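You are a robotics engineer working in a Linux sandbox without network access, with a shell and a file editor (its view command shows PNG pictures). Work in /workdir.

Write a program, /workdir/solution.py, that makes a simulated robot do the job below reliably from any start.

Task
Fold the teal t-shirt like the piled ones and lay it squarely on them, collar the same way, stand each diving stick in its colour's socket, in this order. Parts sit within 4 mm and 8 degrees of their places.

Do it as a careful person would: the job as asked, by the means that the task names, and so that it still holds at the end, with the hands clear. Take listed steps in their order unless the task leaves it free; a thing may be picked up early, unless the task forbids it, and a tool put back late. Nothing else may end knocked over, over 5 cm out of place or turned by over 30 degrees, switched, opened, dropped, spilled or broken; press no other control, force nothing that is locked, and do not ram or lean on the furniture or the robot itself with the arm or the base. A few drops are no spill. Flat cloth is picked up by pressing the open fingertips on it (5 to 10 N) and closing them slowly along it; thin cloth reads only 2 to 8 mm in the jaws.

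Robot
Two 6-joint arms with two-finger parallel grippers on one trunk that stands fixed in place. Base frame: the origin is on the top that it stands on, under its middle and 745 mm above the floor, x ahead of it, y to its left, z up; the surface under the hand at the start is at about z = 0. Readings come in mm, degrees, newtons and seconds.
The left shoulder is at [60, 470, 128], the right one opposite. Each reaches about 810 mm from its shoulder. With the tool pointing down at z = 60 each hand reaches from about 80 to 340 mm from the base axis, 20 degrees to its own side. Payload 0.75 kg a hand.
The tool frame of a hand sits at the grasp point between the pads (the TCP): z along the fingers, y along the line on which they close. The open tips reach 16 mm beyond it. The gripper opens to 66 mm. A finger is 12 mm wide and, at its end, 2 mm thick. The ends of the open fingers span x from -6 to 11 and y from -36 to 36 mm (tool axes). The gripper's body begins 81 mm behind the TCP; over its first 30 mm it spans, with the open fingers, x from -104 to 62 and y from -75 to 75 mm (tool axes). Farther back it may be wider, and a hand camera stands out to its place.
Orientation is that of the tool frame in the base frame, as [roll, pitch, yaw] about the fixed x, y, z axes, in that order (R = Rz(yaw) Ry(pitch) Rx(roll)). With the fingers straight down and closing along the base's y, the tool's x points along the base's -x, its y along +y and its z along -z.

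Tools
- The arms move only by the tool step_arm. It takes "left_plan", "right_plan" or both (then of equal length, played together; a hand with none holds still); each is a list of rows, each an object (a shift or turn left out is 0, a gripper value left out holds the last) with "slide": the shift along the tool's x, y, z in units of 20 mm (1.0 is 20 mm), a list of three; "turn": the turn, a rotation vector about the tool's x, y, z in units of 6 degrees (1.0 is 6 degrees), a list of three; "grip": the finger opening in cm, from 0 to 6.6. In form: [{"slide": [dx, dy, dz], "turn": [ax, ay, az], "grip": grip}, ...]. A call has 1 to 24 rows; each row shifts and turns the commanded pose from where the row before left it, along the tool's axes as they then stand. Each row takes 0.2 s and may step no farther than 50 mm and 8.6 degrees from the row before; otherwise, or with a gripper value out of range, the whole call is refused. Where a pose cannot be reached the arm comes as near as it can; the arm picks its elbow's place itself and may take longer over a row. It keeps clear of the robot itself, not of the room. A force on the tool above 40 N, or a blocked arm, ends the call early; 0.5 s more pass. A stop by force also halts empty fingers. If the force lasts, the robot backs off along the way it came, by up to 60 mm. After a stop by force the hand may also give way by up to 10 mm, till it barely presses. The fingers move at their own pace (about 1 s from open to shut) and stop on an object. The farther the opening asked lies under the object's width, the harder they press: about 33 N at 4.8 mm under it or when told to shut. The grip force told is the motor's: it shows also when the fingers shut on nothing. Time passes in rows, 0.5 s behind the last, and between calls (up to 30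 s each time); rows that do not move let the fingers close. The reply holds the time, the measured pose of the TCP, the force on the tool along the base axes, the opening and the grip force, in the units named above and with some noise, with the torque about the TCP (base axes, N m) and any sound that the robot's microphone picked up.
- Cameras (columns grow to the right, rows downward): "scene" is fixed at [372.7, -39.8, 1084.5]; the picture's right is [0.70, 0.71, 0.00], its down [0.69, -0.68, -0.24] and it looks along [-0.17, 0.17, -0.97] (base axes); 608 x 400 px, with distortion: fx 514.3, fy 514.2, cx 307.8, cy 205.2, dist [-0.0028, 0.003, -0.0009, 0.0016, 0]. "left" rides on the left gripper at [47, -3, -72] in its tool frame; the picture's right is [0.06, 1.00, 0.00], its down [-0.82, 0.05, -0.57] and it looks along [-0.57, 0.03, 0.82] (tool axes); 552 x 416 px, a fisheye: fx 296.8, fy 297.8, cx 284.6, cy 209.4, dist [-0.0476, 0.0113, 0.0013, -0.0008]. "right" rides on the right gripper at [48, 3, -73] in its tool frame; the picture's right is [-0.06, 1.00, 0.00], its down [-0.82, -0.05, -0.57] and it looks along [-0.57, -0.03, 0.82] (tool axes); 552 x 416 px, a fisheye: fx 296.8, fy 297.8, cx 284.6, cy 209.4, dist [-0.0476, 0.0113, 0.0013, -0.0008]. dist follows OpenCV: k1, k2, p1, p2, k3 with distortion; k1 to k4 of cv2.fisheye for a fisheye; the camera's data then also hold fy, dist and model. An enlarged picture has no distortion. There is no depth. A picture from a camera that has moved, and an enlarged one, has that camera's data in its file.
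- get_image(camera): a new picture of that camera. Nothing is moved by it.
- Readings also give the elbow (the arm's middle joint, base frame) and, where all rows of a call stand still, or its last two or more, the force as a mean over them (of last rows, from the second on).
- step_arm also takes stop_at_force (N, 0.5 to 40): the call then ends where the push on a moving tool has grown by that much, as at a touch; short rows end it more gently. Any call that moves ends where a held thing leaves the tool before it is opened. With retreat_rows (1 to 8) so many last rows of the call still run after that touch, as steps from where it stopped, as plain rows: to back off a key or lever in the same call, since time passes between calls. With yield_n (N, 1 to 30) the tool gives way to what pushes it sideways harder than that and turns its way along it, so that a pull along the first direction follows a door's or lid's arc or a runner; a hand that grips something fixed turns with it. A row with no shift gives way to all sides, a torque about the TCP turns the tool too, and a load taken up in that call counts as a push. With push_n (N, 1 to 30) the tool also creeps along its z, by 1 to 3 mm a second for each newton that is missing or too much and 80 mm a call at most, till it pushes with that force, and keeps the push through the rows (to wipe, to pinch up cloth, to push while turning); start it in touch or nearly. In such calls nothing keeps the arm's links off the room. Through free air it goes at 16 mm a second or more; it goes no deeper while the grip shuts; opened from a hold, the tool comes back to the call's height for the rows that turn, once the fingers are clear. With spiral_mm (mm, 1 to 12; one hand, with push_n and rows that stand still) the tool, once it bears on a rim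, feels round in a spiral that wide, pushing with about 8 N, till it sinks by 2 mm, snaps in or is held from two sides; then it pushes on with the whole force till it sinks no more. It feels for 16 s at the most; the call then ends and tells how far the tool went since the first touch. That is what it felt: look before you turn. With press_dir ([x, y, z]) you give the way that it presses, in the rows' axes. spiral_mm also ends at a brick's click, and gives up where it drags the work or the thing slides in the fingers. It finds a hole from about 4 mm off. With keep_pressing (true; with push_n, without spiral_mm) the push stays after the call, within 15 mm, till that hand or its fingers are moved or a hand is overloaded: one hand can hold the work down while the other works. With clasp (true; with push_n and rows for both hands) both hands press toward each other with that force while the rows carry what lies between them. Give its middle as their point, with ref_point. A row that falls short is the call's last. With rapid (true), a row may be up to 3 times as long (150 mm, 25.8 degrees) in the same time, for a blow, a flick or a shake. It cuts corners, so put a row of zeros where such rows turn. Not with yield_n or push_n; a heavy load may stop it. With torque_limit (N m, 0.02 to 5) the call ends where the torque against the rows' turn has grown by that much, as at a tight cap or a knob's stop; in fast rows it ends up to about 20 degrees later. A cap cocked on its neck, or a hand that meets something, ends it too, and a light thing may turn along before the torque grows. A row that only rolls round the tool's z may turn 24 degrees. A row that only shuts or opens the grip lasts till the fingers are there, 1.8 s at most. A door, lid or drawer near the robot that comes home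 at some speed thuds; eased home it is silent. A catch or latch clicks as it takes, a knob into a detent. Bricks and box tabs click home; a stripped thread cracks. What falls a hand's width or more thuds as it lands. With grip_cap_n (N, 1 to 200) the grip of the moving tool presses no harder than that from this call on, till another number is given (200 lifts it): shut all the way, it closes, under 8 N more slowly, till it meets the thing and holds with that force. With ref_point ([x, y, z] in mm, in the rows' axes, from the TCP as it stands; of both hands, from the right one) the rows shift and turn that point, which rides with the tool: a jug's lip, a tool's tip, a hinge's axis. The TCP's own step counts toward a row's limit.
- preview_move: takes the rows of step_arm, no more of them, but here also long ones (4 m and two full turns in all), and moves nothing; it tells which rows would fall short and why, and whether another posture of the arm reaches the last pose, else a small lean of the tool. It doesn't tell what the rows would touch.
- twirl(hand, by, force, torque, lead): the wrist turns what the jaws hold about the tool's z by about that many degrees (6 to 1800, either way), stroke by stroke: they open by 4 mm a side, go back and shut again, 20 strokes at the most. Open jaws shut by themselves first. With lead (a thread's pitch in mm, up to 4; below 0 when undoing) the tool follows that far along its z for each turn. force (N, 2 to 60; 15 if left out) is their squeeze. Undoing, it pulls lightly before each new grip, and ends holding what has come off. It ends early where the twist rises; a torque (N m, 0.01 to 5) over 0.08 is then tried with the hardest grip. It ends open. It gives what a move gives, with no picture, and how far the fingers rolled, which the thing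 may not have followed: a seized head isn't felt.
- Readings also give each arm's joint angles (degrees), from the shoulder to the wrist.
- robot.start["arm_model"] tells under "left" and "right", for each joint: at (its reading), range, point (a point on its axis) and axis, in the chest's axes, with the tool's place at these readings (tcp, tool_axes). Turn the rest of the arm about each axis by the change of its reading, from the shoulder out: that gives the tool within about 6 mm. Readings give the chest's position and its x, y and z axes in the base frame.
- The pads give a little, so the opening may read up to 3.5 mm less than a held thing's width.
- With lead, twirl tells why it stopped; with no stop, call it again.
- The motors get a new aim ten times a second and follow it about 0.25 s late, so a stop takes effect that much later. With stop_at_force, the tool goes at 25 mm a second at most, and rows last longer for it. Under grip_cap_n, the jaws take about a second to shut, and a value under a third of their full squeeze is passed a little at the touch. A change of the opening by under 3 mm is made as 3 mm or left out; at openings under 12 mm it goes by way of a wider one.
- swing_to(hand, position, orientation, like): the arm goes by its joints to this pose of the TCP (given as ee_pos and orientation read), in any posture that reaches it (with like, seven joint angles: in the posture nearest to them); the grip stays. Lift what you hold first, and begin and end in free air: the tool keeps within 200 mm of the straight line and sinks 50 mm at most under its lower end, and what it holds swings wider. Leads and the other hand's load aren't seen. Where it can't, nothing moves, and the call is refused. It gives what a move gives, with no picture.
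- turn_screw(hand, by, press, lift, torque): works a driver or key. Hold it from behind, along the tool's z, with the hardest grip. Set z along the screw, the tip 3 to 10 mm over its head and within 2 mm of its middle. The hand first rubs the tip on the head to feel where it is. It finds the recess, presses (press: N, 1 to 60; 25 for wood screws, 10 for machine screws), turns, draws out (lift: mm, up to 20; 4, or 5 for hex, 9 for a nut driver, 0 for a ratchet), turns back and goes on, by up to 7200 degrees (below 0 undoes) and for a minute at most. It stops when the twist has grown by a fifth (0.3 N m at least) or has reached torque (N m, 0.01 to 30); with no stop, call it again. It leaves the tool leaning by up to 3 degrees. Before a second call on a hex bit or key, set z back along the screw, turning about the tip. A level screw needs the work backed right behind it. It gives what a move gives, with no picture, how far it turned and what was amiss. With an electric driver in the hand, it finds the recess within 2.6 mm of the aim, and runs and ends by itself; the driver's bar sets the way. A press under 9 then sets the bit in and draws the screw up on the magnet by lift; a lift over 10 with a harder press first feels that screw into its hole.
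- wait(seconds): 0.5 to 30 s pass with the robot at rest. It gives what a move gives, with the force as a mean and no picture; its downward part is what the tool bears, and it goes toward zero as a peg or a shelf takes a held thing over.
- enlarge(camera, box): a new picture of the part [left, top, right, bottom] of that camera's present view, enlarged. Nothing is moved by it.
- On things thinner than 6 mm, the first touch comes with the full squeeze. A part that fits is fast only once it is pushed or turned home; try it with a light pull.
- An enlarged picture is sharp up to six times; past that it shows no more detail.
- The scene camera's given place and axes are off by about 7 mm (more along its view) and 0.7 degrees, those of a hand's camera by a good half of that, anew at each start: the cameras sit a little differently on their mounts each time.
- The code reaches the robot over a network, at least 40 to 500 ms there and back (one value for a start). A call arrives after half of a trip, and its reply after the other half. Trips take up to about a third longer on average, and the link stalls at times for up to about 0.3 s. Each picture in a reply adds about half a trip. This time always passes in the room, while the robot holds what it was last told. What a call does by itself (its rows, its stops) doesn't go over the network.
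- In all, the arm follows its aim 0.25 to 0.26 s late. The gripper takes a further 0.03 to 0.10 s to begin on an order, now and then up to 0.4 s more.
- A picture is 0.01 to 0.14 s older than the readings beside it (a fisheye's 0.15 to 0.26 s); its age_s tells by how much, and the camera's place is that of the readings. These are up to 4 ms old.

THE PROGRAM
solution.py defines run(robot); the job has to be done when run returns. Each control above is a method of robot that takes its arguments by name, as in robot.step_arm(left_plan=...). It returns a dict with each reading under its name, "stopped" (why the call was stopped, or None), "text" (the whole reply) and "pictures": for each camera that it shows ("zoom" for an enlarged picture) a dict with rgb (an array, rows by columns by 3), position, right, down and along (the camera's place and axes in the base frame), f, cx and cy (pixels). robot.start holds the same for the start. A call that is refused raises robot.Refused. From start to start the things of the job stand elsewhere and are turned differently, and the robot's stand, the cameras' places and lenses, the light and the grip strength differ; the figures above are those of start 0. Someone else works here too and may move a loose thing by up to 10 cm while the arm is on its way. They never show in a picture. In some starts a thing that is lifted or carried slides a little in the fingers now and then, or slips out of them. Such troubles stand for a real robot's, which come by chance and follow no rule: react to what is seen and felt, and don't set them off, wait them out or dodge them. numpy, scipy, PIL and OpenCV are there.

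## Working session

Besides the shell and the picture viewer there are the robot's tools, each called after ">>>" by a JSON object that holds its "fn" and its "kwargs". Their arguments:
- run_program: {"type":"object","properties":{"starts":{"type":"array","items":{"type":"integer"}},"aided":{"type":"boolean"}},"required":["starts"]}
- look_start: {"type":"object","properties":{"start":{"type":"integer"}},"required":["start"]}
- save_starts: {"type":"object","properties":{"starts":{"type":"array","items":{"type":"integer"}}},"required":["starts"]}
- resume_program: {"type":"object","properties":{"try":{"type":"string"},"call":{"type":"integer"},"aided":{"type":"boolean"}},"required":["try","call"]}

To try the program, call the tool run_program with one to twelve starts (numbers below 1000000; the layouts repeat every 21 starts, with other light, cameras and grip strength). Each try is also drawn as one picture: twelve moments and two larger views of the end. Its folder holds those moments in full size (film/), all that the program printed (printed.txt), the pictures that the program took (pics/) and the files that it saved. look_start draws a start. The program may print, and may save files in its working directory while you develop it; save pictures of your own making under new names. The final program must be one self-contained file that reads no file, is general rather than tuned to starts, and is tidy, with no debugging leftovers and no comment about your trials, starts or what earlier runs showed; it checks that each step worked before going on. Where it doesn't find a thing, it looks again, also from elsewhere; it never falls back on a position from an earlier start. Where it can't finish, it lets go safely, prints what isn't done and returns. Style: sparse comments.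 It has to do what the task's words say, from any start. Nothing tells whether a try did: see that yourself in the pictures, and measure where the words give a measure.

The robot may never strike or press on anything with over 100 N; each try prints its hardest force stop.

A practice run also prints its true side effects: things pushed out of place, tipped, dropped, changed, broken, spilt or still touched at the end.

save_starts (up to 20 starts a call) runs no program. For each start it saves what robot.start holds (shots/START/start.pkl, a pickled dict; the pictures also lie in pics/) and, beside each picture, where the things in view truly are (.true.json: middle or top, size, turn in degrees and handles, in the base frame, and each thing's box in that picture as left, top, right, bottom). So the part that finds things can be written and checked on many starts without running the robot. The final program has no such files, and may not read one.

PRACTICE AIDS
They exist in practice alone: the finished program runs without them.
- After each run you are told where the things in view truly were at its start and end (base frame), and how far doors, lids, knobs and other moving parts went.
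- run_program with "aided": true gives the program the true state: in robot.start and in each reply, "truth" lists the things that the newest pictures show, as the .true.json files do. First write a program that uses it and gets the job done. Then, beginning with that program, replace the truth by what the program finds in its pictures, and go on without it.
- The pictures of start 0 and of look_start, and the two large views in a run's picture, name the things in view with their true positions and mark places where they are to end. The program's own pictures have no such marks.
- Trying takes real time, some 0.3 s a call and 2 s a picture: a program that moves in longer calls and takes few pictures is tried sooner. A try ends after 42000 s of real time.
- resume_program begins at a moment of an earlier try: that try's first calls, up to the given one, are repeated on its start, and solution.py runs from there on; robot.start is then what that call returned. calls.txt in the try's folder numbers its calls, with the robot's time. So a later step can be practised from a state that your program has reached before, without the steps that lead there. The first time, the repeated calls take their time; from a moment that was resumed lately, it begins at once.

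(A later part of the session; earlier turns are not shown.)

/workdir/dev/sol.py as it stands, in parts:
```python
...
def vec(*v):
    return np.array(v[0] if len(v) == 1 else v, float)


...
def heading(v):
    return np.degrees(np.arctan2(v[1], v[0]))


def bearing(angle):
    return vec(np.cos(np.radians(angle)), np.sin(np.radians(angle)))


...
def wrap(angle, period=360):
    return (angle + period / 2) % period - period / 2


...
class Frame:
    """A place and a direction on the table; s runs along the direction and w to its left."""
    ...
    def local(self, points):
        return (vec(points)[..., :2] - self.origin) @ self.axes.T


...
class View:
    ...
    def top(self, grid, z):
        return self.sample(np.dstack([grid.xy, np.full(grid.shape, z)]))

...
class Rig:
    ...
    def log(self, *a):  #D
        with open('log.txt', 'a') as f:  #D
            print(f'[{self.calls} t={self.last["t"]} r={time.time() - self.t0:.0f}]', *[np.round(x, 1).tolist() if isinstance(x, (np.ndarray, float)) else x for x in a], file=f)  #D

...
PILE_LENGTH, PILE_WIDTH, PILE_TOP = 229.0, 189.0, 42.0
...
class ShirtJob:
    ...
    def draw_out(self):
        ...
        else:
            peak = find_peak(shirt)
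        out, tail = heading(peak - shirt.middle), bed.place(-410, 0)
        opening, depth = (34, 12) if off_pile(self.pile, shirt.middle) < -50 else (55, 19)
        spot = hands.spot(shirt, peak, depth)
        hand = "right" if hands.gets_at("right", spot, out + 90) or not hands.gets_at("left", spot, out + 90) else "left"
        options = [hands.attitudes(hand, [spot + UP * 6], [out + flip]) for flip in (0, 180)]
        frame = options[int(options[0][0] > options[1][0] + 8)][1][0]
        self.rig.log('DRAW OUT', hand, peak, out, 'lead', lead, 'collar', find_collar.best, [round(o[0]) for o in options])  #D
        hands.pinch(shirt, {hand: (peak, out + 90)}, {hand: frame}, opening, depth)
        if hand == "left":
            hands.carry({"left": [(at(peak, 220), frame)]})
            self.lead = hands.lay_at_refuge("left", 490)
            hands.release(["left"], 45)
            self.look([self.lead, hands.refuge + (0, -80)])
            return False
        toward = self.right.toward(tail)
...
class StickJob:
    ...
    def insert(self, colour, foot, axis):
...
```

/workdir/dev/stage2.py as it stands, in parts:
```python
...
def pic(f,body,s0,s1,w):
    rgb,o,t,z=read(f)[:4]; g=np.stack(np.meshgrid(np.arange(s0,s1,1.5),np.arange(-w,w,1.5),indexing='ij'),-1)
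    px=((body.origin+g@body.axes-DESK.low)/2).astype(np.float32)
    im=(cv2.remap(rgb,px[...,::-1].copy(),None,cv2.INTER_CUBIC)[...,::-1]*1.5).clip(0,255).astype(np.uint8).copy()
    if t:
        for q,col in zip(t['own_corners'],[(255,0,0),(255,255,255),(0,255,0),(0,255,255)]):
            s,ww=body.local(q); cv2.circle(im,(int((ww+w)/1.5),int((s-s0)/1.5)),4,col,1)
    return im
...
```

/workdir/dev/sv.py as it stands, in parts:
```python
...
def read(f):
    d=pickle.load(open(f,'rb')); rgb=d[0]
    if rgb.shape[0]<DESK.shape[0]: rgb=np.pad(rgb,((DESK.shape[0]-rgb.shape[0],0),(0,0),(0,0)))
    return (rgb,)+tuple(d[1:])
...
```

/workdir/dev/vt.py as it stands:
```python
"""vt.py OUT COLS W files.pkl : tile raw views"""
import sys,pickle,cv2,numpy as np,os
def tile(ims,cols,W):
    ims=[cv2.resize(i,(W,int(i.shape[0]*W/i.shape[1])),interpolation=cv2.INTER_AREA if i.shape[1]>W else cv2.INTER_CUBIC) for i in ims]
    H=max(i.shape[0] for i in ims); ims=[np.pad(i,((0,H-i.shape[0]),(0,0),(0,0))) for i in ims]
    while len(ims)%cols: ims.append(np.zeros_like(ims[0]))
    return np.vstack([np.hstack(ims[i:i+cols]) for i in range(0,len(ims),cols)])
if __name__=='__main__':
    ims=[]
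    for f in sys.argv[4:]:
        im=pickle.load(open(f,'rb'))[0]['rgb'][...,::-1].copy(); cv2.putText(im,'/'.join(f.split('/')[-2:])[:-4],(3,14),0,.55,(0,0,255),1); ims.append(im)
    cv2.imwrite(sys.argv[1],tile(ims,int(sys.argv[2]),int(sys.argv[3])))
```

View /tmp/a.png

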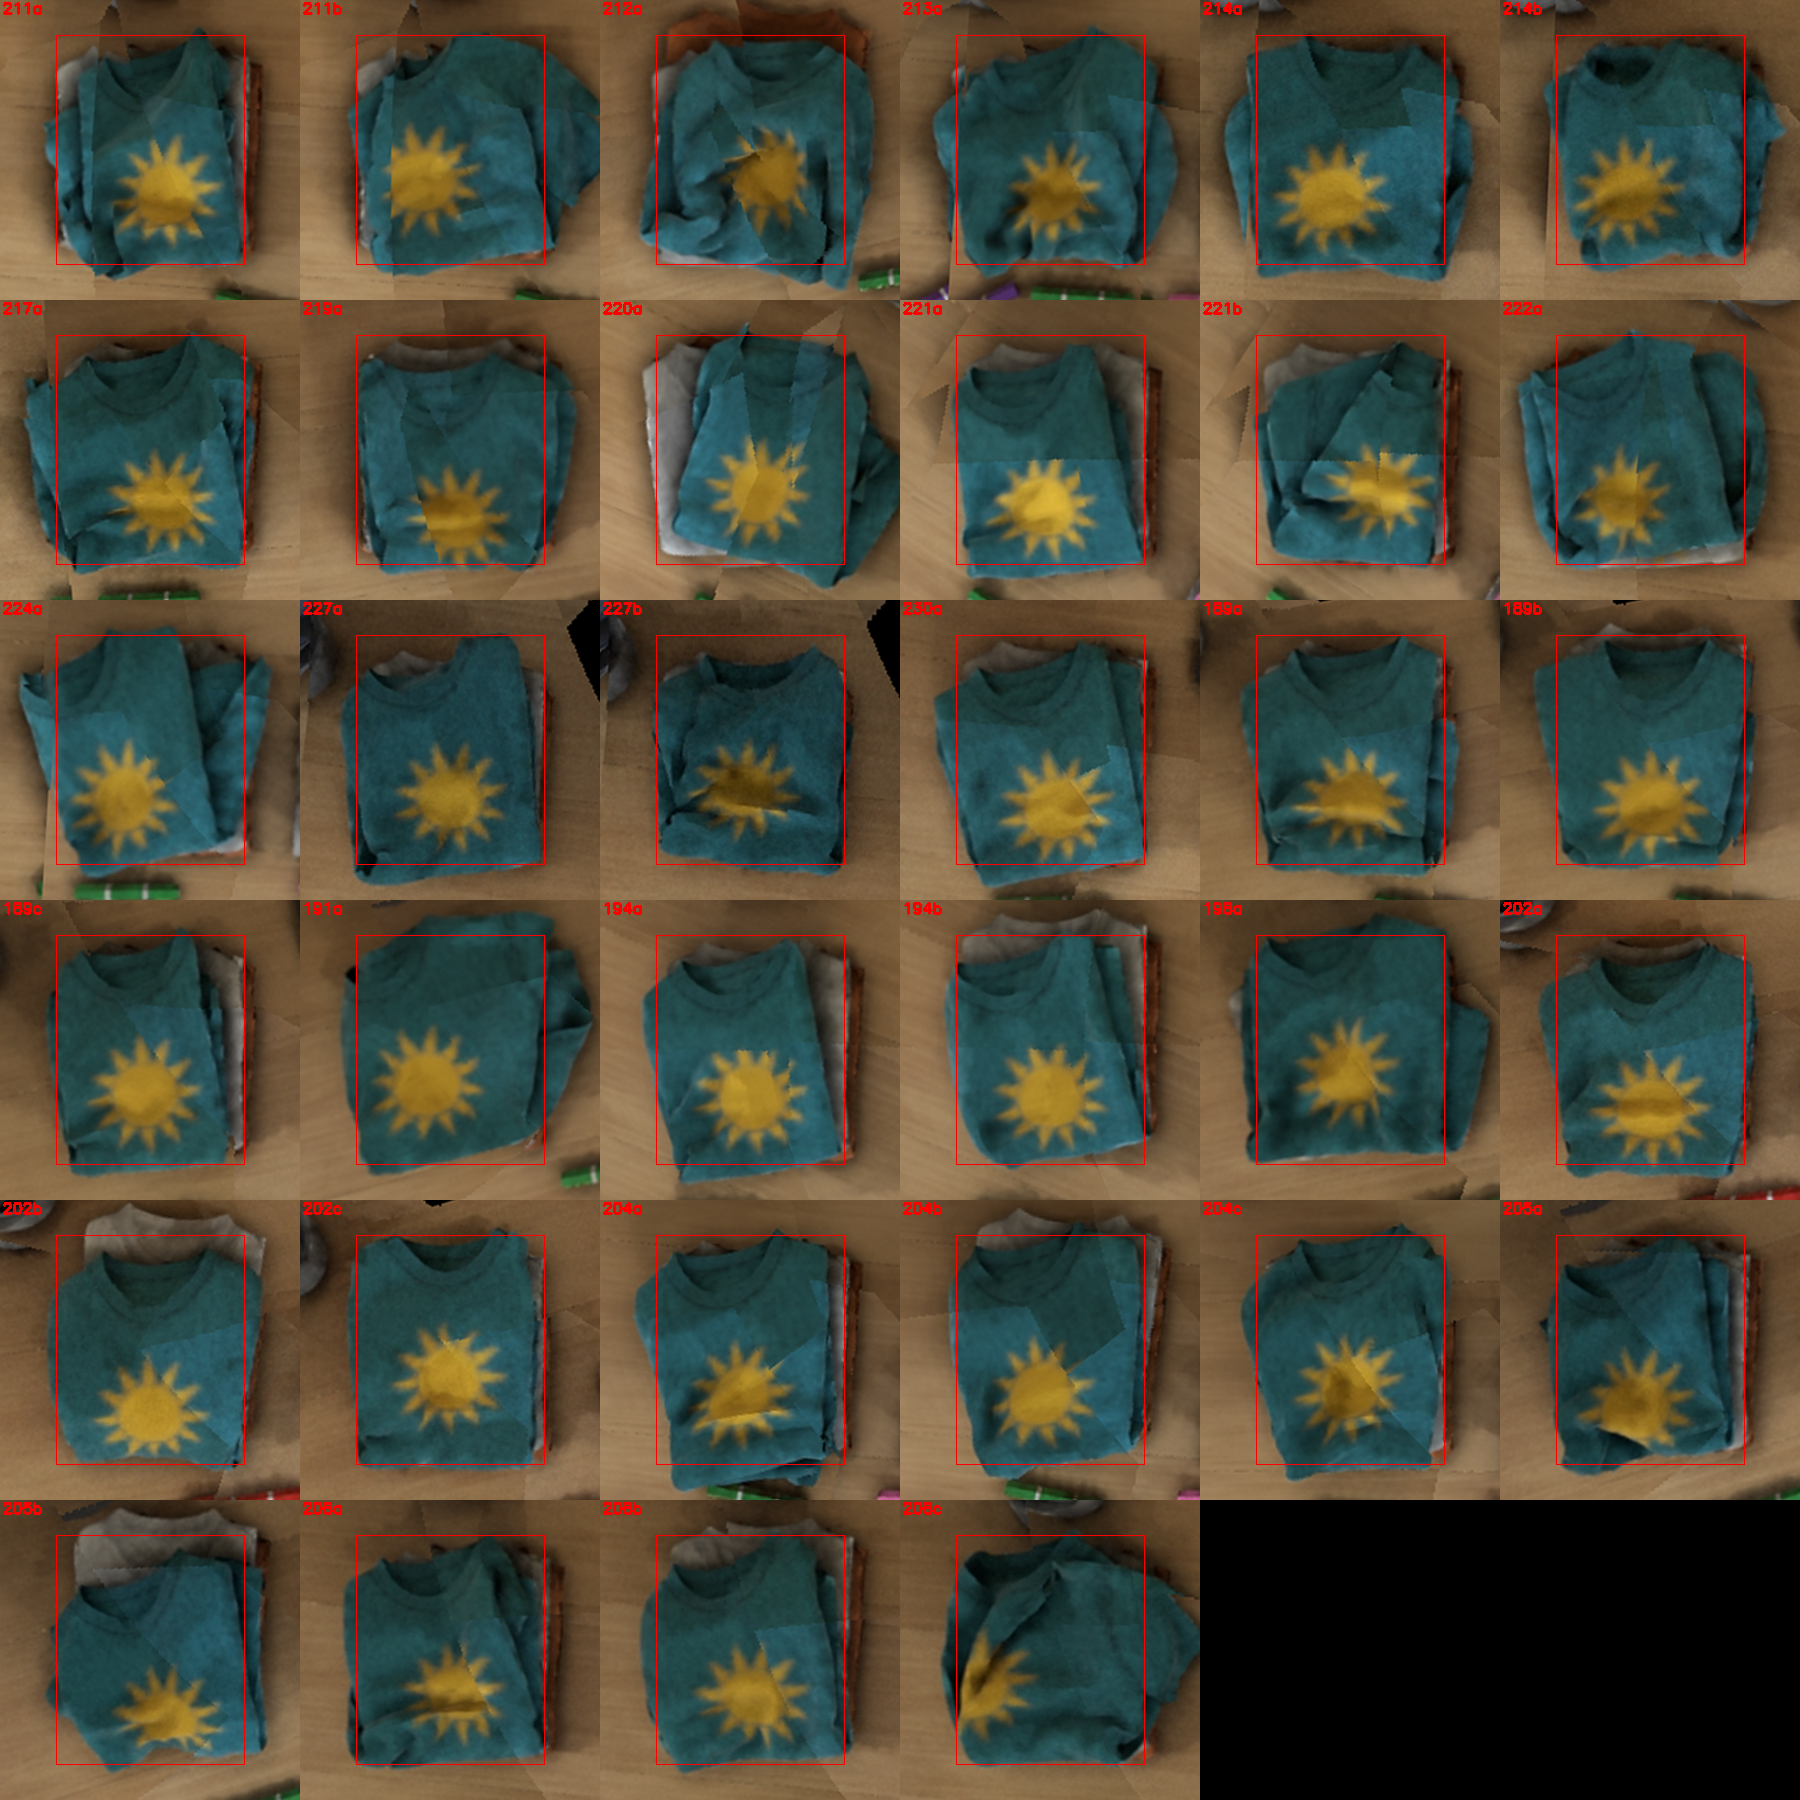

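```bash
cd /workdir/dev; cat stage2.py; grep -h "sides\|TRANSFER\|ATTEMPT" ../runs/024_start{211,212,214,220,222,227,217}/log.txt | cut -c20-200
```

```text
"""stage2.py OUT RUN k:attempt.. : flat, sides, sleeves, half, (result) in the body frame"""
import sys,re,ast; sys.path.insert(0,'/workdir/dev')
from sv import *
def cycles(run,k):
    d=f'/workdir/runs/{run}_start{k}'; L=open(d+'/log.txt').read().split('\n'); f=None; c=None
    for i,l in enumerate(L):
        if '] survey' in l and '] pile' not in L[i+1]: f=f'{d}/s{int(l[1:].split()[0]):03d}.pkl'
        m=re.search(r'\]   body (\[.*?\]) (\S+)',l)
        if m: c={'body':Frame(ast.literal_eval(m[1]),float(m[2])),'flat':f}
        if c is None: continue
        for tag,key in ((']   sleeves','sides'),('] HALF','sleeves'),('] TRANSFER','half')):
            if tag in l and key not in c: c[key]=f
        if '] RESULT' in l: c['result']=f; yield c; c=None
def pic(f,body,s0,s1,w):
    rgb,o,t,z=read(f)[:4]; g=np.stack(np.meshgrid(np.arange(s0,s1,1.5),np.arange(-w,w,1.5),indexing='ij'),-1)
    px=((body.origin+g@body.axes-DESK.low)/2).astype(np.float32)
    im=(cv2.remap(rgb,px[...,::-1].copy(),None,cv2.INTER_CUBIC)[...,::-1]*1.5).clip(0,255).astype(np.uint8).copy()
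    if t:
        for q,col in zip(t['own_corners'],[(255,0,0),(255,255,255),(0,255,0),(0,255,255)]):
            s,ww=body.local(q); cv2.circle(im,(int((ww+w)/1.5),int((s-s0)/1.5)),4,col,1)
    return im
if __name__=='__main__':
    rows=[]
    for k in sys.argv[3:]:
        for n,c in enumerate(cycles(sys.argv[2],k)):
            im=np.hstack([pic(c[key],c['body'],-20,455,w) for key,w in (('flat',240),('sides',210),('sleeves',135),('half',135))])
            cv2.putText(im,f'{k}-{n}',(2,16),0,.6,(0,0,255),2); rows.append(im)
    rows+=[rows[0]*0]*(len(rows)%2)
    cv2.imwrite(sys.argv[1],np.vstack([np.hstack(rows[i:i+2]) for i in range(0,len(rows),2)]))
TTEMPT 0
]   sides [(58, -76), (68, -94), (72, -65), (80, -81), (97, -187), (140, -192), (173, -168), (148, -121), (89, -61)] s -10.2 419.6
]   sides [(66, -48), (74, -89), (81, -55), (84, -56), (80, -61), (77, -61), (70, -60), (68, -57), (76, -54)] s 4.7 436.3
]   sides [(94, -76), (86, -66), (74, -68), (70, -65)] s 220.7 439.3
] TRANSFER size 218.5 169.4 angle -8.0
] ATTEMPT 1
]   sides [(77, -39), (78, -58), (75, -65), (79, -69), (89, -125), (111, -169), (132, -173), (149, -121), (83, -60)] s -7.9 417.3
]   sides [(76, -39), (78, -59), (78, -66), (79, -71), (75, -85), (76, -89), (120, -86), (119, -80), (76, -63)] s -6.8 419.6
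]   sides [(81, -100), (91, -92), (125, -85), (101, -79)] s 218.8 429.7
] TRANSFER size 209.8 224.1 angle 3.1
TTEMPT 0
]   sides [(58, -72), (59, -77), (61, -76), (82, -92), (157, -168), (209, -216), (188, -202), (149, -158), (92, -91)] s -2.1 428.0
]   sides [(59, -66), (59, -78), (60, -76), (75, -87), (79, -86), (82, -85), (85, -86), (84, -87), (85, -80)] s -1.0 432.9
]   sides [(60, -59), (65, -74), (73, -69), (97, -74), (109, -73), (121, -68), (131, -63), (136, -56), (123, -48)] s 3.8 426.1
]   sides [(71, -66), (67, -71), (68, -78), (79, -92), (81, -98), (86, -99), (90, -99), (89, -100), (76, -91)] s -12.1 422.0
]   sides [(123, -15), (118, -25), (109, -40), (115, -59), (113, -70), (109, -77), (107, -83), (101, -89), (92, -70)] s -16.3 426.9
]   sides [(-21, -72), (129, -84), (119, -72), (114, -76), (107, -69)] s 207.3 437.3
]   sides [(-29, -46), (153, -62), (149, -47), (148, -48), (140, -41)] s 212.8 434.6
] TRANSFER size 213.7 217.9 angle -3.0
] STOP l:[292, 256, 98] F[1, -1, 0] w17.6 g33.6 stopped in row 4 (left hand): it sank and bears again, or is held from two sides; the commanded pose is now the measured one
]   spiral -26.4, 0.0, 105.2, 2.9, 100.8, -1.5] right_elbow: [-2.9, -419.9, 423.0] left joints allow a turn about the tool's z of: [210.0, -140.0] the left tool went since the first
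TTEMPT 0
]   sides [(67, -71), (60, -75), (72, -81), (92, -85), (201, -157), (199, -200), (173, -180), (137, -139), (80, -66)] s -19.9 410.1
]   sides [(46, -91), (43, -95), (43, -97), (60, -97), (65, -97), (68, -95), (70, -90), (70, -85), (69, -78)] s 1.5 428.7
]   sides [(61, -36), (82, -103), (70, -95), (70, -91), (72, -85)] s 207.9 439.0
] TRANSFER size 226.3 191.0 angle 1.7
] ATTEMPT 1
]   sides [(57, -88), (61, -86), (63, -86), (65, -88), (83, -142), (103, -193), (138, -194), (144, -147), (86, -91)] s -5.2 430.8
]   sides [(70, -75), (74, -75), (76, -75), (76, -79), (77, -82), (77, -82), (97, -80), (101, -72), (73, -70)] s -8.3 428.1
]   sides [(84, -91), (80, -87), (98, -79), (90, -74)] s 219.0 441.5
] TRANSFER size 210.3 188.6 angle 0.9
TTEMPT 0
]   sides [(52, -85), (62, -85), (69, -85), (78, -88), (100, -135), (130, -189), (160, -189), (165, -145), (105, -94)] s -10.6 427.1
]   sides [(53, -86), (63, -87), (68, -88), (70, -91), (69, -93), (67, -91), (74, -86), (71, -83), (65, -81)] s -8.6 426.9
]   sides [(105, -43), (105, -53), (103, -64), (98, -72), (87, -79), (76, -81), (79, -78), (66, -86), (57, -75)] s -24.5 421.7
]   sides [(147, -8), (140, -23), (132, -38), (123, -51), (108, -62), (93, -67), (89, -73), (72, -83), (57, -61)] s -32.8 419.0
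]   sides [(82, -81), (77, -80), (87, -75), (83, -77)] s 236.5 447.3
]   sides [(116, 17), (112, -57), (122, -53), (144, -51), (97, -47)] s 195.6 425.9
] TRANSFER size 245.1 217.1 angle -8.2
TTEMPT 0
]   sides [(53, -74), (77, -71), (95, -61), (110, -78), (129, -195), (159, -187), (184, -162), (148, -119), (72, -67)] s -6.6 408.5
]   sides [(59, 8), (70, -65), (81, -55), (84, -58), (85, -65), (91, -66), (92, -63), (91, -59), (86, -58)] s 13.7 429.1
]   sides [(59, 9), (74, -63), (86, -54), (95, -50), (105, -49), (122, -47), (132, -36), (136, -25), (138, -12)] s 12.2 430.4
]   sides [(71, -13), (70, -122), (63, -110), (51, -105), (55, -105), (68, -102), (78, -91), (82, -79), (83, -67)] s 5.8 428.2
]   sides [(96, -97), (101, -103), (100, -106), (107, -110)] s 228.7 434.2
] TRANSFER size 206.9 219.5 angle -1.9
] STOP l:[248, 263, 92] F[0, 1, 1] w15.4 g23.1 stopped in row 4 (left hand): it sank and bears again, or is held from two sides; the commanded pose is now the measured one
]   spiral -26.7, 0.0, 106.1, -0.7, 100.4, 0.5] right_elbow: [-5.1, -419.9, 423.1] left joints allow a turn about the tool's z of: [140.0, -200.0] the left tool went since the first
TTEMPT 0
]   sides [(71, -65), (74, -69), (76, -77), (78, -97), (84, -176), (138, -220), (176, -191), (151, -147), (104, -81)] s -16.5 429.5
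]   sides [(76, -61), (81, -65), (83, -67), (85, -71), (85, -74), (84, -74), (78, -75), (76, -76), (68, -70)] s -12.1 431.8
]   sides [(89, -99), (88, -89), (86, -76), (87, -72)] s 216.2 436.8
] TRANSFER size 216.8 189.4 angle 4.0
] ATTEMPT 1
]   sides [(52, -94), (59, -91), (69, -92), (77, -95), (127, -112), (189, -144), (192, -171), (147, -150), (86, -84)] s -10.8 420.9
]   sides [(65, -80), (75, -78), (83, -80), (89, -83), (83, -85), (77, -83), (74, -73), (74, -66), (75, -68)] s -8.7 422.2
]   sides [(74, 7), (88, -100), (84, -89), (79, -82), (75, -82)] s 212.2 425.3
] TRANSFER size 218.9 191.0 angle -2.3
TTEMPT 0
]   sides [(62, -66), (64, -67), (67, -89), (70, -111), (128, -146), (190, -173), (167, -188), (134, -144), (82, -76)] s -11.1 416.6
]   sides [(78, -52), (80, -49), (85, -60), (88, -65), (87, -70), (86, -73), (85, -78), (80, -83), (73, -79)] s 3.9 430.3
]   sides [(111, -62), (102, -69), (97, -75), (89, -74)] s 220.9 436.7
] TRANSFER size 211.9 178.1 angle -5.1
] ATTEMPT 1
```

```bash
cd /workdir/dev; python stage2.py /tmp/a.png 024 211 212 214 220 222 227 217 230 221 2>&1 | tail -2; python -c "
from PIL import Image; print(Image.open('/tmp/a.png').size)"
```

```text
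(1920, 2219)
```

View /tmp/a.png

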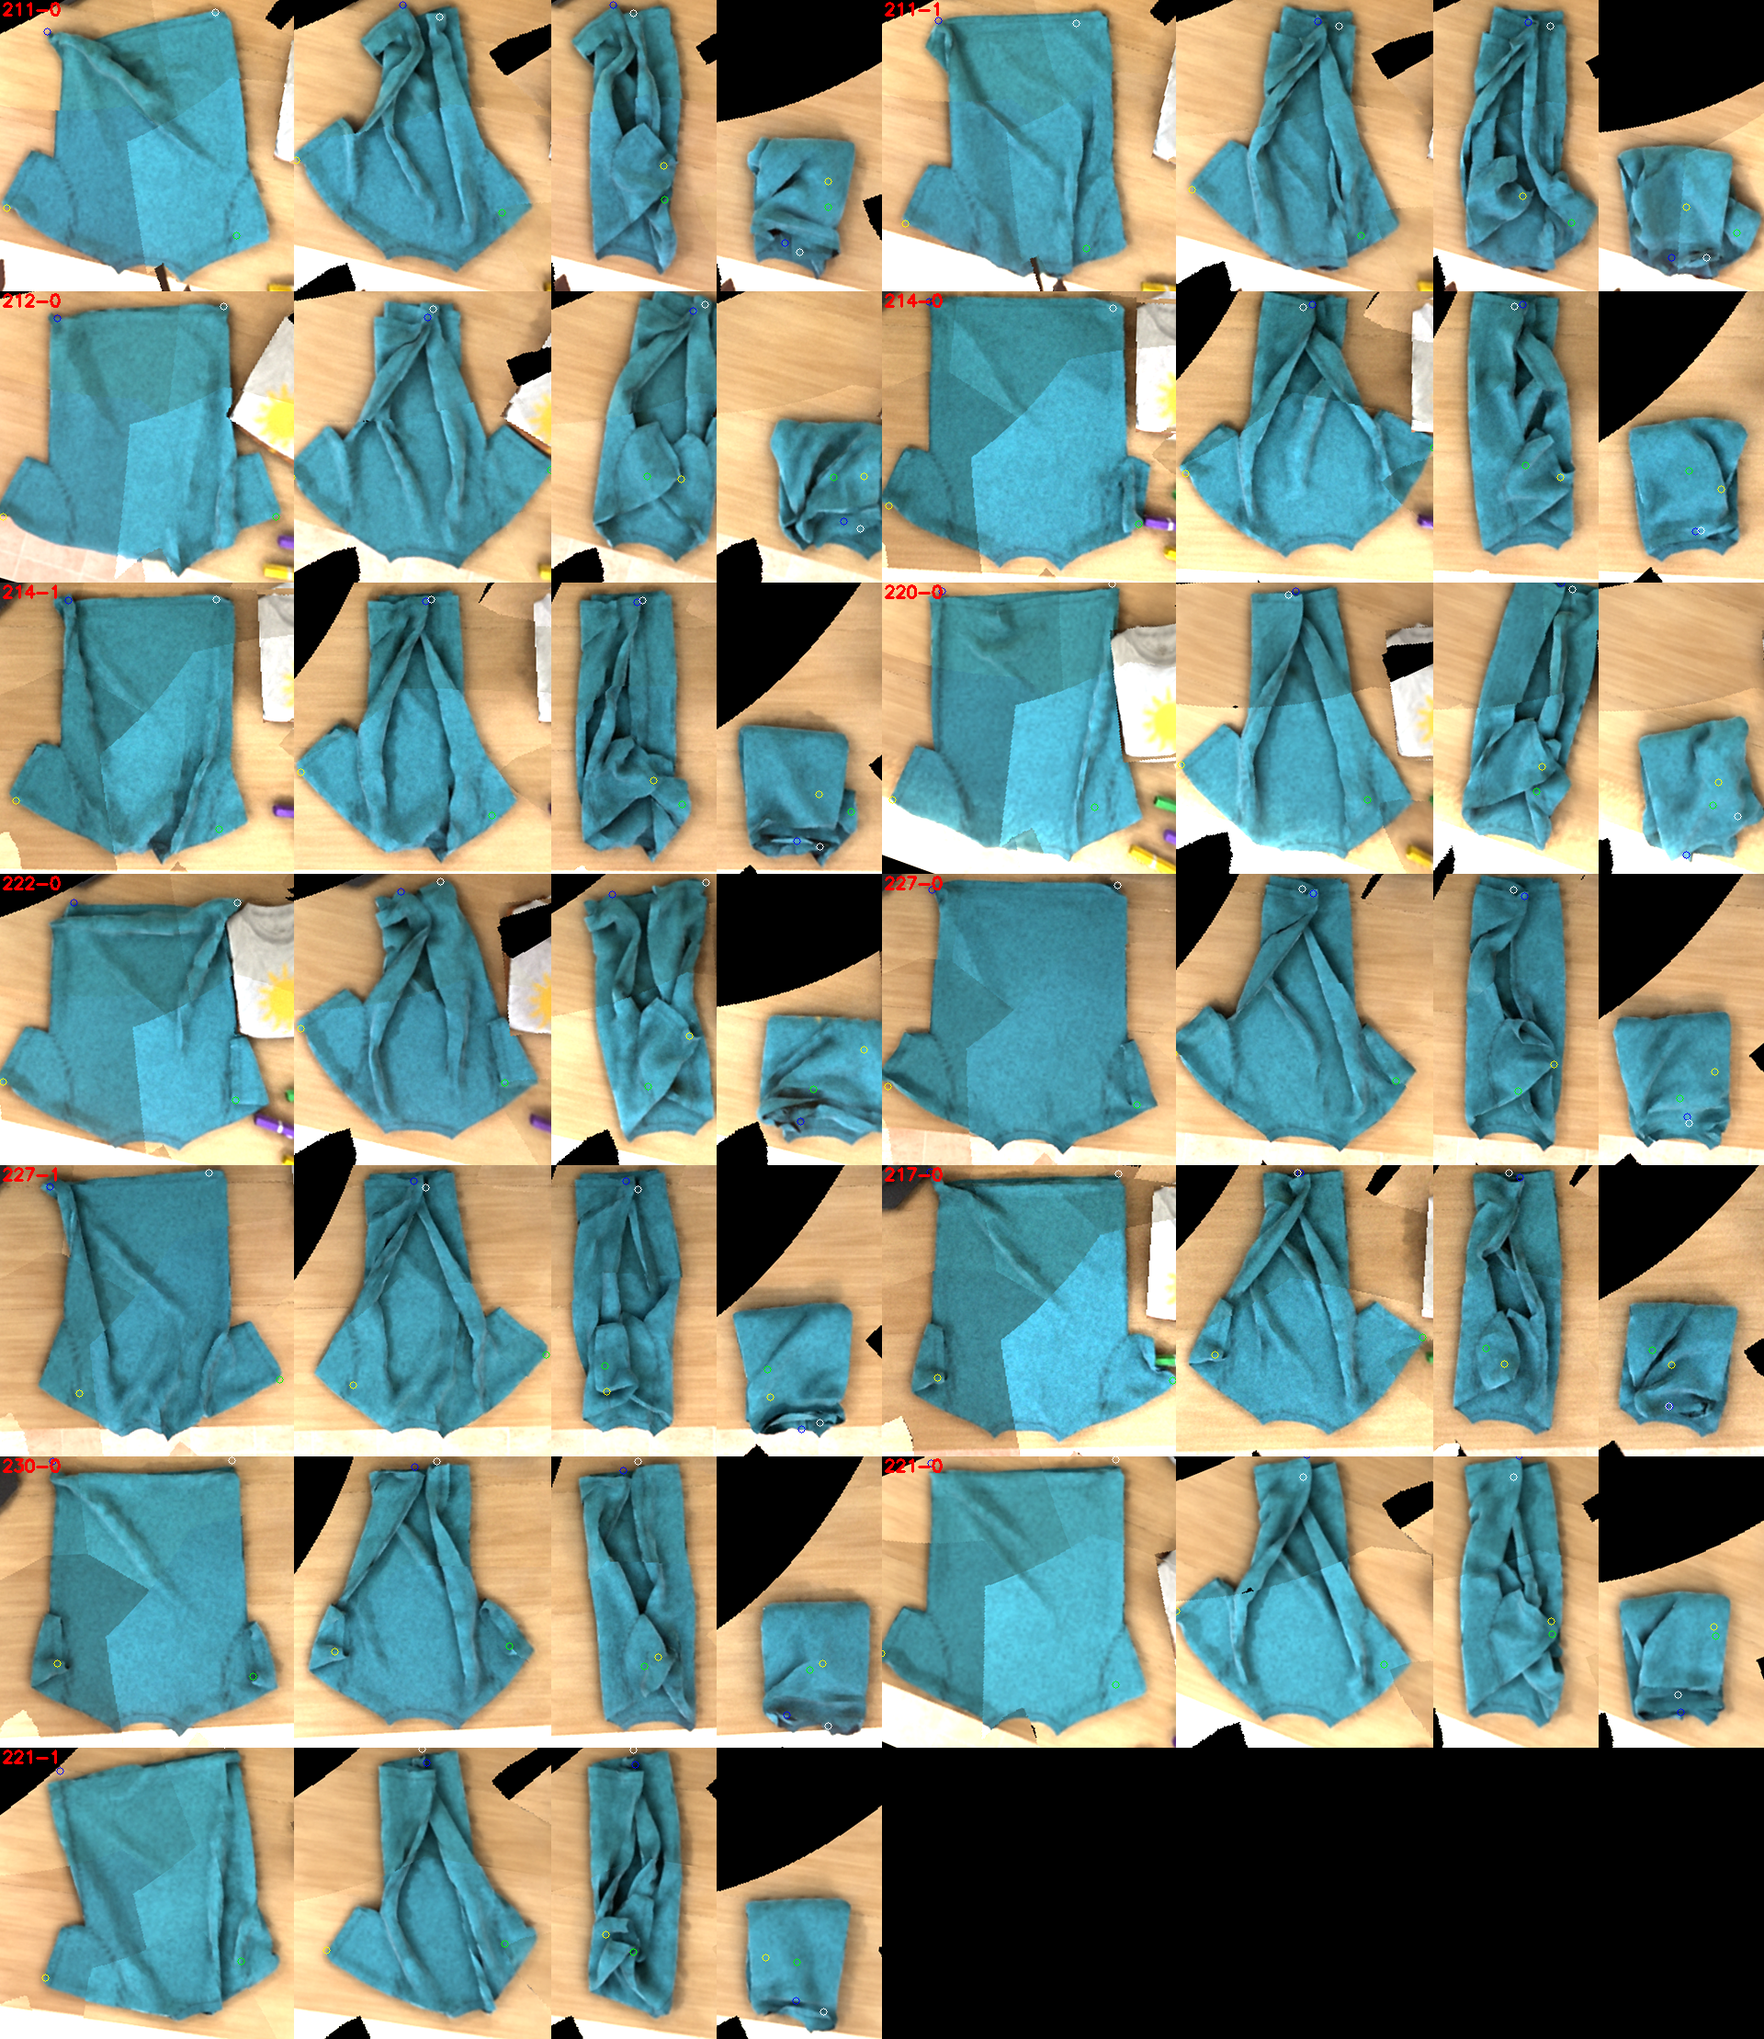

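```bash
cd /workdir/dev; grep -B6 -A22 "TRANSFER" ../runs/024_start227/log.txt | head -30 | cut -c1-230; cat > t_sk.py <<'E'
import sys,glob,re,ast; sys.path.insert(0,'/workdir/dev')
from sol import *
R=[]
for run in sys.argv[1:]:
  for d in sorted(glob.glob(f'/workdir/runs/{run}_start*')):
    L=open(d+'/log.txt').read().splitlines(); c=None; neck=None
    for i,l in enumerate(L):
        m=re.search(r'\] pile (\[.*?\]) (\S+) (\S+)',l)
        if m: cc,a,ln=vec(ast.literal_eval(m[1])),float(m[2]),float(m[3]); pile=Frame(cc+bearing(a)*(ln/2+5-PILE_LENGTH),a)
        m=re.search(r'TRUE \[\[.*?\]\] (\[.*?\])',l)
        if m: neck=vec(ast.literal_eval(m[1]))
        m=re.search(r'TRANSFER size (\S+) (\S+) angle (\S+)',l)
        if m: c=dict(width=float(m[2]),ang=float(m[3]),neck=neck,sh={},car=[]) if abs(float(m[3]))<20 and 'half' else None
        if not c: continue
        m=re.search(r'shut.*? ([lr]):(\[.*?\]).* w(\S+) g',l)
        if m: c['sh'][m[1]]=(vec(ast.literal_eval(m[2])),float(m[3]))
        m=re.search(r'carried l:(\[.*?\]).* r:(\[.*?\])',l)
        if m: c['car'].append(vec([ast.literal_eval(m[1]),ast.literal_eval(m[2])]))
        m=re.search(r'goal (\[.*?\]) (\[.*?\]) off (\[.*?\]) (\[.*?\])',l)
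        if m: c.setdefault('off',[]).append(vec([ast.literal_eval(m[k]) for k in (1,2,3,4)]))
        m=re.search(r'RESULT size (\[.*?\]).*?right (\[.*?\]) angle (\S+)',l)
        if m:
            t=ast.literal_eval(re.search(r"TRUE (\{.*?\}) ",L[i+1])[1]); a,b=c['sh']['l'][0],c['sh']['r'][0]
            if c['neck'][2]<35 and len(c['car'])>1 and min(c['sh']['l'][1],c['sh']['r'][1])>6 and c['width']<200:
                g=Frame((a+b)[:2]/2,heading(a-b)-90); n0=g.local(c['neck']); e=c['off'][-1]; e=e[:2]+e[2:]; top=c['off'][0][:2]+c['off'][0][2:]
                h=Frame(e.mean(0)[:2],heading(e[0]-e[1])-90); n1=h.local(t['neck']); n2=pile.local(t['neck'])
                print(d[-12:],'ang',c['ang'],'neck before',n0.round(),'after',n1.round(),'pile',n2.round(),'hands',pile.local(h.origin).round(),round(wrap(h.angle-pile.angle),1),'dz',round(top[0,2]-top[1,2]),'res',m[3],'w',c['sh']['l'][1],c['sh']['r'][1],'pile a',round(pile.angle))
                R.append((c['ang'],n0[1],n1[1],n2[1],wrap(h.angle-pile.angle),float(m[3]),pile.angle))
            c=None
R=vec(R); print(R.mean(0).round(1),R.std(0).round(1),np.median(R,0).round(1)); print(np.corrcoef(R.T).round(2))
E
python t_sk.py 022 023 024
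```

```text
[160 t=277.3 r=5412] survey right 1 area 34876 cut 0
[160 t=277.3 r=5412]    TRUE [[467, -115, 10], [477, -111, 8], [439, -130, 15], [390, -76, 18]] [508.0, -117.0, 2.0] {'top_z': 42.0, 'lies_open': 0.23}
[160 t=277.3 r=5412]   follow [436.1, 9.6] -3.1 1.9479861
[160 t=277.3 r=5412]   sides [(89, -99), (88, -89), (86, -76), (87, -72)] s 216.2 436.8
[163 t=282.4 r=5427] survey left 1 area 36540 cut 1
[163 t=282.4 r=5427] pile [102.0, 191.2] 6.4 209.7 176.8 {'name': 'folded white t-shirt', 'centre': [93.0, 193.0, 31.0], 'size': [189.0, 229.0, 21.0], 'yaw': 97.0, 'tilt': 0, 'foot_top_z': [21.0, 42.0]}
[164 t=284.5 r=5432] TRANSFER size 216.8 189.4 angle 4.0
[164 t=284.5 r=5433]   plan left cost 29.1 far 611 dips [46, 51, 51, 51, 51, 46, 56, 62, 62, 62, 62, 62, 62, 62, 62, 62, 62, 62, 62, 62, 56, 46] trail 34
[164 t=284.5 r=5433]   plan right cost 58.9 far 371 dips [57, 62, 70, 80, 80, 80, 80, 80, 80, 80, 70, 50, 37, 19, 5, 5, 29, 50, 50, 50, 50, 50] trail 28
[164 t=284.5 r=5434]   plan left cost 28.8 far 611 dips [46, 51, 51, 51, 51, 46, 56, 62, 62, 62, 62, 62, 62, 62, 62, 62, 62, 62, 62, 62, 56, 46] trail 34
[164 t=284.5 r=5434]   plan right cost 49.7 far 371 dips [57, 62, 70, 80, 80, 80, 80, 80, 80, 80, 80, 62, 39, 24, 8, 24, 39, 50, 50, 50, 50, 50] trail 28
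[164 t=284.5 r=5435]   plan left cost 28.6 far 611 dips [46, 51, 51, 51, 51, 46, 56, 62, 62, 62, 62, 62, 62, 62, 62, 62, 62, 62, 62, 62, 56, 46] trail 34
[164 t=284.5 r=5435]   plan right cost 43.4 far 371 dips [57, 62, 70, 80, 80, 80, 80, 80, 80, 80, 80, 62, 50, 37, 29, 29, 39, 50, 50, 50, 50, 50] trail 28
[164 t=284.5 r=5435]   grips [-195.2, -195.2] [66.7, -68.5] free [189.2, 189.2] costs [88.0, 103.5, 122.0]
[164 t=284.5 r=5436]   plan left cost 29.1 far 611 dips [46, 51, 51, 51, 51, 46, 56, 62, 62, 62, 62, 62, 62, 62, 62, 62, 62, 62, 62, 62, 56, 46] trail 34
[164 t=284.5 r=5436]   plan right cost 58.9 far 371 dips [57, 62, 70, 80, 80, 80, 80, 80, 80, 80, 70, 50, 37, 19, 5, 5, 29, 50, 50, 50, 50, 50] trail 28
[166 t=291.1 r=5457]   hover right [36.2, 36.5, 44.8] edge off 4.0 shift [-2.0, 2.7]
[168 t=294.1 r=5466]   hover left [-43.0, 44.6, 13.5] edge off 2.0 shift [0.0, 0.0]
[169 t=295.4 r=5479]    want left [314.0, -86.0, 19.8] at [316.6, -86.5, 20.8]
[170 t=297.9 r=5554] shut l:[313, -93, 4] F[-2, 3, 10] w7.8 g19.0 
[170 t=297.9 r=5554]    want right [332.2, -217.0, 16.5] at [333.3, -218.5, 16.9]
[171 t=300.4 r=5656] shut r:[338, -211, 7] F[-3, -2, 9] w8.8 g32.7 
[173 t=309.7 r=6042] carried l:[-44, 242, 219] F[-2, -10, 5] w6.8 g14.9 r:[-30, 116, 210] F[1, 6, 3] w7.5 g29.1 
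[174 t=310.7 r=6077]    goal [-49.2, 245.5, 216.2] [-34.1, 111.1, 216.2] off [1.2, -1.4, 0.4] [1.7, 3.1, -10.0]
[175 t=314.4 r=6248] carried l:[167, 272, 65] F[-5, 1, 1] w6.5 g14.8 r:[183, 140, 75] F[-9, -19, -2] w7.3 g29.0 
[176 t=315.3 r=6297]    goal [177.7, 270.9, 66.0] [192.8, 136.5, 66.0] off [-0.1, -0.3, 0.1] [-2.4, 1.8, 1.4]
[177 t=316.9 r=6368]    nudged right [239.4, 134.6, 79.2] [239.4, 134.6, 79.2] 8.0
[177 t=316.9 r=6368]    nudged right [252.2, 125.1, 123.5] [252.2, 125.1, 123.5] 8.0
[177 t=316.9 r=6368]    nudged right [267.5, 113.8, 163.5] [267.5, 113.8, 163.5] 12.0
--
022_start168 ang 1.8 neck before [174.   8.] after [-192.   33.] pile [ 5. 29.] hands [197.  -1.] 0.9 dz 12 res 0.5 w 8.4 6.8 pile a -12
022_start171 ang -3.6 neck before [184.   3.] after [-179.   23.] pile [19. 19.] hands [199.   2.] 1.8 dz 6 res 4.5 w 7.2 7.8 pile a 4
022_start172 ang 0.6 neck before [179.  18.] after [-180.   17.] pile [17. 10.] hands [197.   1.] 2.6 dz -2 res 4.5 w 11.2 7.9 pile a 2
022_start175 ang -1.2 neck before [182.  25.] after [-199.  -15.] pile [-14. -28.] hands [184.  -1.] 3.8 dz -2 res -0.5 w 6.3 7.9 pile a -4
022_start176 ang 3.1 neck before [173.  22.] after [-184.   16.] pile [11. -4.] hands [195.  -1.] 5.9 dz -4 res -6.5 w 11.3 6.2 pile a 4
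022_start179 ang -0.4 neck before [165.  -7.] after [-190.   17.] pile [ 8. 14.] hands [197.  -2.] 0.2 dz 10 res 2.0 w 7.3 8.3 pile a 34
022_start188 ang -1.2 neck before [171.   5.] after [-173.    0.] pile [25. 15.] hands [197.   2.] -4.2 dz 12 res -4.0 w 8.1 8.7 pile a 8
023_start189 ang 1.0 neck before [181.  15.] after [-182.   -2.] pile [18. -4.] hands [200.  -1.] 0.3 dz 8 res 10.0 w 8.0 8.0 pile a -11
023_start189 ang 0.3 neck before [176.  -4.] after [-180.  -21.] pile [ 17. -18.] hands [197.   1.] -0.5 dz 10 res 5.0 w 6.9 8.0 pile a -13
023_start194 ang 1.5 neck before [177. -11.] after [-173.  -12.] pile [ 30. -13.] hands [203.   3.] 1.3 dz 0 res 11.5 w 7.6 10.1 pile a 23
023_start194 ang 1.0 neck before [ 109. -325.] after [-170.  -21.] pile [ 26. -33.] hands [193.   5.] 5.8 dz -8 res 9.5 w 7.6 6.8 pile a 23
023_start202 ang 1.8 neck before [173.  28.] after [-173.    9.] pile [28.  7.] hands [200.  -2.] 0.3 dz 3 res 10.0 w 8.6 8.1 pile a -10
023_start202 ang -1.8 neck before [176.  11.] after [-190.    5.] pile [ 8. -4.] hands [199.   1.] 2.9 dz 3 res 0.5 w 7.8 8.6 pile a -17
023_start204 ang -4.8 neck before [185.  22.] after [-189.    7.] pile [ 18. -21.] hands [205.   1.] 8.6 dz -14 res 4.5 w 9.5 8.7 pile a 6
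023_start204 ang 0.8 neck before [ 129. -348.] after [-184.  -19.] pile [ 12. -19.] hands [195.   6.] 2.2 dz 0 res 11.0 w 10.3 8.0 pile a 6
023_start204 ang 2.9 neck before [185.  29.] after [-197.   18.] pile [5. 6.] hands [203.   3.] 4.4 dz -2 res 15.0 w 9.5 6.8 pile a 0
023_start205 ang -6.6 neck before [169.  -8.] after [-176.  -37.] pile [ 20. -33.] hands [197.   3.] -0.7 dz 1 res 4.0 w 7.0 11.0 pile a -17
023_start205 ang -1.5 neck before [ 261. -136.] after [-162.   -7.] pile [ 39. -18.] hands [198.  13.] 8.7 dz -19 res 0.0 w 8.5 10.8 pile a -17
023_start208 ang 2.8 neck before [176.  13.] after [-180.    7.] pile [ 17. -14.] hands [196.  -2.] 5.9 dz -12 res 3.5 w 7.5 8.7 pile a 4
024_start211 ang -8.0 neck before [174. -37.] after [-173.  -28.] pile [21.  5.] hands [196.  11.] -7.2 dz 18 res 6.0 w 7.7 9.7 pile a 4
024_start213 ang -0.2 neck before [183.  10.] after [-179.   -7.] pile [19. -2.] hands [198.   7.] 1.0 dz 13 res 17.0 w 7.0 7.4 pile a 4
024_start214 ang 1.7 neck before [185.  -3.] after [-182.   -8.] pile [17.  9.] hands [199.   6.] -3.4 dz 12 res -6.5 w 7.3 8.1 pile a 3
024_start214 ang 0.9 neck before [176.  38.] after [-177.   25.] pile [15.  8.] hands [193.   4.] 6.8 dz -8 res 10.0 w 7.0 6.2 pile a 2
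024_start217 ang -5.1 neck before [165. -12.] after [-182.  -26.] pile [ 13. -13.] hands [195.   7.] -2.0 dz 12 res -2.0 w 7.3 7.9 pile a -5
024_start219 ang 2.9 neck before [167. -12.] after [-162.   -8.] pile [ 36. -10.] hands [197.   2.] 1.3 dz 1 res 5.5 w 11.8 10.9 pile a -9
024_start221 ang -0.1 neck before [164.  -5.] after [-162.  -35.] pile [ 32. -21.] hands [195.   6.] -2.9 dz 9 res 6.5 w 7.9 9.1 pile a 33
024_start221 ang -7.0 neck before [156.  39.] after [-170.   47.] pile [30. 80.] hands [191.   9.] -8.3 dz 23 res -1.0 w 9.1 8.6 pile a 33
024_start224 ang -3.9 neck before [167. -15.] after [-172.  -89.] pile [ 27. -82.] hands [199.   5.] -0.5 dz 10 res 19.0 w 6.5 8.4 pile a 3
024_start227 ang 4.0 neck before [186.  -4.] after [-171.  -33.] pile [ 31. -26.] hands [202.   4.] -0.9 dz 10 res 5.5 w 7.8 8.8 pile a 6
024_start227 ang -2.3 neck before [180.  -1.] after [-174.  -18.] pile [22. 10.] hands [197.   7.] -6.8 dz 20 res 0.5 w 8.6 7.5 pile a 5
024_start230 ang 3.1 neck before [167.   7.] after [-170.  -16.] pile [ 30. -19.] hands [199.   6.] 3.0 dz 5 res 13.0 w 7.9 7.9 pile a 9
[ -0.6 -20.4  -5.7  -5.5   1.    5.1   3.3] [ 3.2 88.4 25.6 26.   4.2  6.3 13.9] [ 0.3  2.6 -6.6 -4.3  1.   4.5  3.8]
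[[ 1.   -0.05  0.16 -0.1   0.41  0.16 -0.03]
 [-0.05  1.    0.26  0.29 -0.19 -0.17 -0.12]
 [ 0.16  0.26  1.    0.84  0.18 -0.34  0.08]
 [-0.1   0.29  0.84  1.   -0.36 -0.41  0.22]
 [ 0.41 -0.19  0.18 -0.36  1.    0.18 -0.25]
 [ 0.16 -0.17 -0.34 -0.41  0.18  1.    0.07]
 [-0.03 -0.12  0.08  0.22 -0.25  0.07  1.  ]]
```

```bash
cd /workdir/dev; cat > t_sp.py <<'E'
import sys,glob,re,ast,os; sys.path.insert(0,'/workdir/dev')
from sv import *
from stage2 import pic
ims=[]
for run in sys.argv[1:]:
  for d in sorted(glob.glob(f'/workdir/runs/{run}_start*')):
    L=open(d+'/log.txt').read().split('\n'); n=0; hem=0
    for i,l in enumerate(L):
        if '] HEM' in l: hem+=1
        if '] DRAW OUT' in l: hem=0
        if '] survey' in l and '] pile' not in L[i+1]: f=f'{d}/s{int(l[1:].split()[0]):03d}.pkl'
        m=re.search(r'\] collar .*\) (\S+) square (\S+) area (\S+)',l) or re.search(r'\] collar None (\S+) square (\S+) area (\S+)',l)
        if m and hem:
            b=re.search(r'\]   body (\[.*?\]) (\S+)',L[i+1])
            if not b: print(d[-12:],'drape',hem,'rejected',m[1][:4],m[3]); continue
            body=Frame(ast.literal_eval(b[1]),float(b[2])); o=read(f)[1]; s,w=body.local(o).T
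            ext=lambda x:(int(w[abs(s-x)<8].max()),int(w[abs(s-x)<8].min()))
            used=not any('] HEM' in x or 'DRAW OUT' in x for x in L[i+2:i+4])
            im=pic(f,body,-20,455,240); im=cv2.resize(im,(224,222))
            cv2.putText(im,f'{d[-3:]}-{n} d{hem} {float(m[1]):.1f} {float(m[3])/1000:.0f}',(2,14),0,.5,(0,0,255),1); cv2.putText(im,f'{ext(372)}',(2,216),0,.5,(0,0,255),1); ims.append(im); n+=1
ims+=[ims[0]*0]*(-len(ims)%8)
cv2.imwrite('/tmp/a.png',np.vstack([np.hstack(ims[i:i+8]) for i in range(0,len(ims),8)]))
E
python t_sp.py 022 023 024
```

```text
023_start192 drape 1 rejected inf 83440.0
023_start194 drape 1 rejected 4.68 137700.0
023_start194 drape 2 rejected 4.61 132732.0
023_start194 drape 3 rejected 4.79 133220.0
023_start198 drape 1 rejected 4.28 116504.0
023_start198 drape 1 rejected 5.56 65640.0
023_start201 drape 1 rejected inf 67724.0
023_start201 drape 2 rejected inf 67544.0
023_start201 drape 3 rejected inf 67312.0
023_start204 drape 1 rejected 4.95 132948.0
023_start204 drape 2 rejected 4.67 127536.0
023_start204 drape 3 rejected 4.72 129516.0
023_start204 drape 1 rejected 5.18 128248.0
023_start205 drape 1 rejected 5.92 80860.0
023_start205 drape 1 rejected 3.75 107576.0
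023_start205 drape 2 rejected 3.75 107876.0
023_start205 drape 3 rejected 4.04 107420.0
023_start206 drape 1 rejected 4.80 108316.0
023_start206 drape 1 rejected 5.08 132132.0
024_start213 drape 1 rejected 5.40 87868.0
024_start221 drape 1 rejected 4.62 118656.0
024_start221 drape 2 rejected 4.79 119552.0
```

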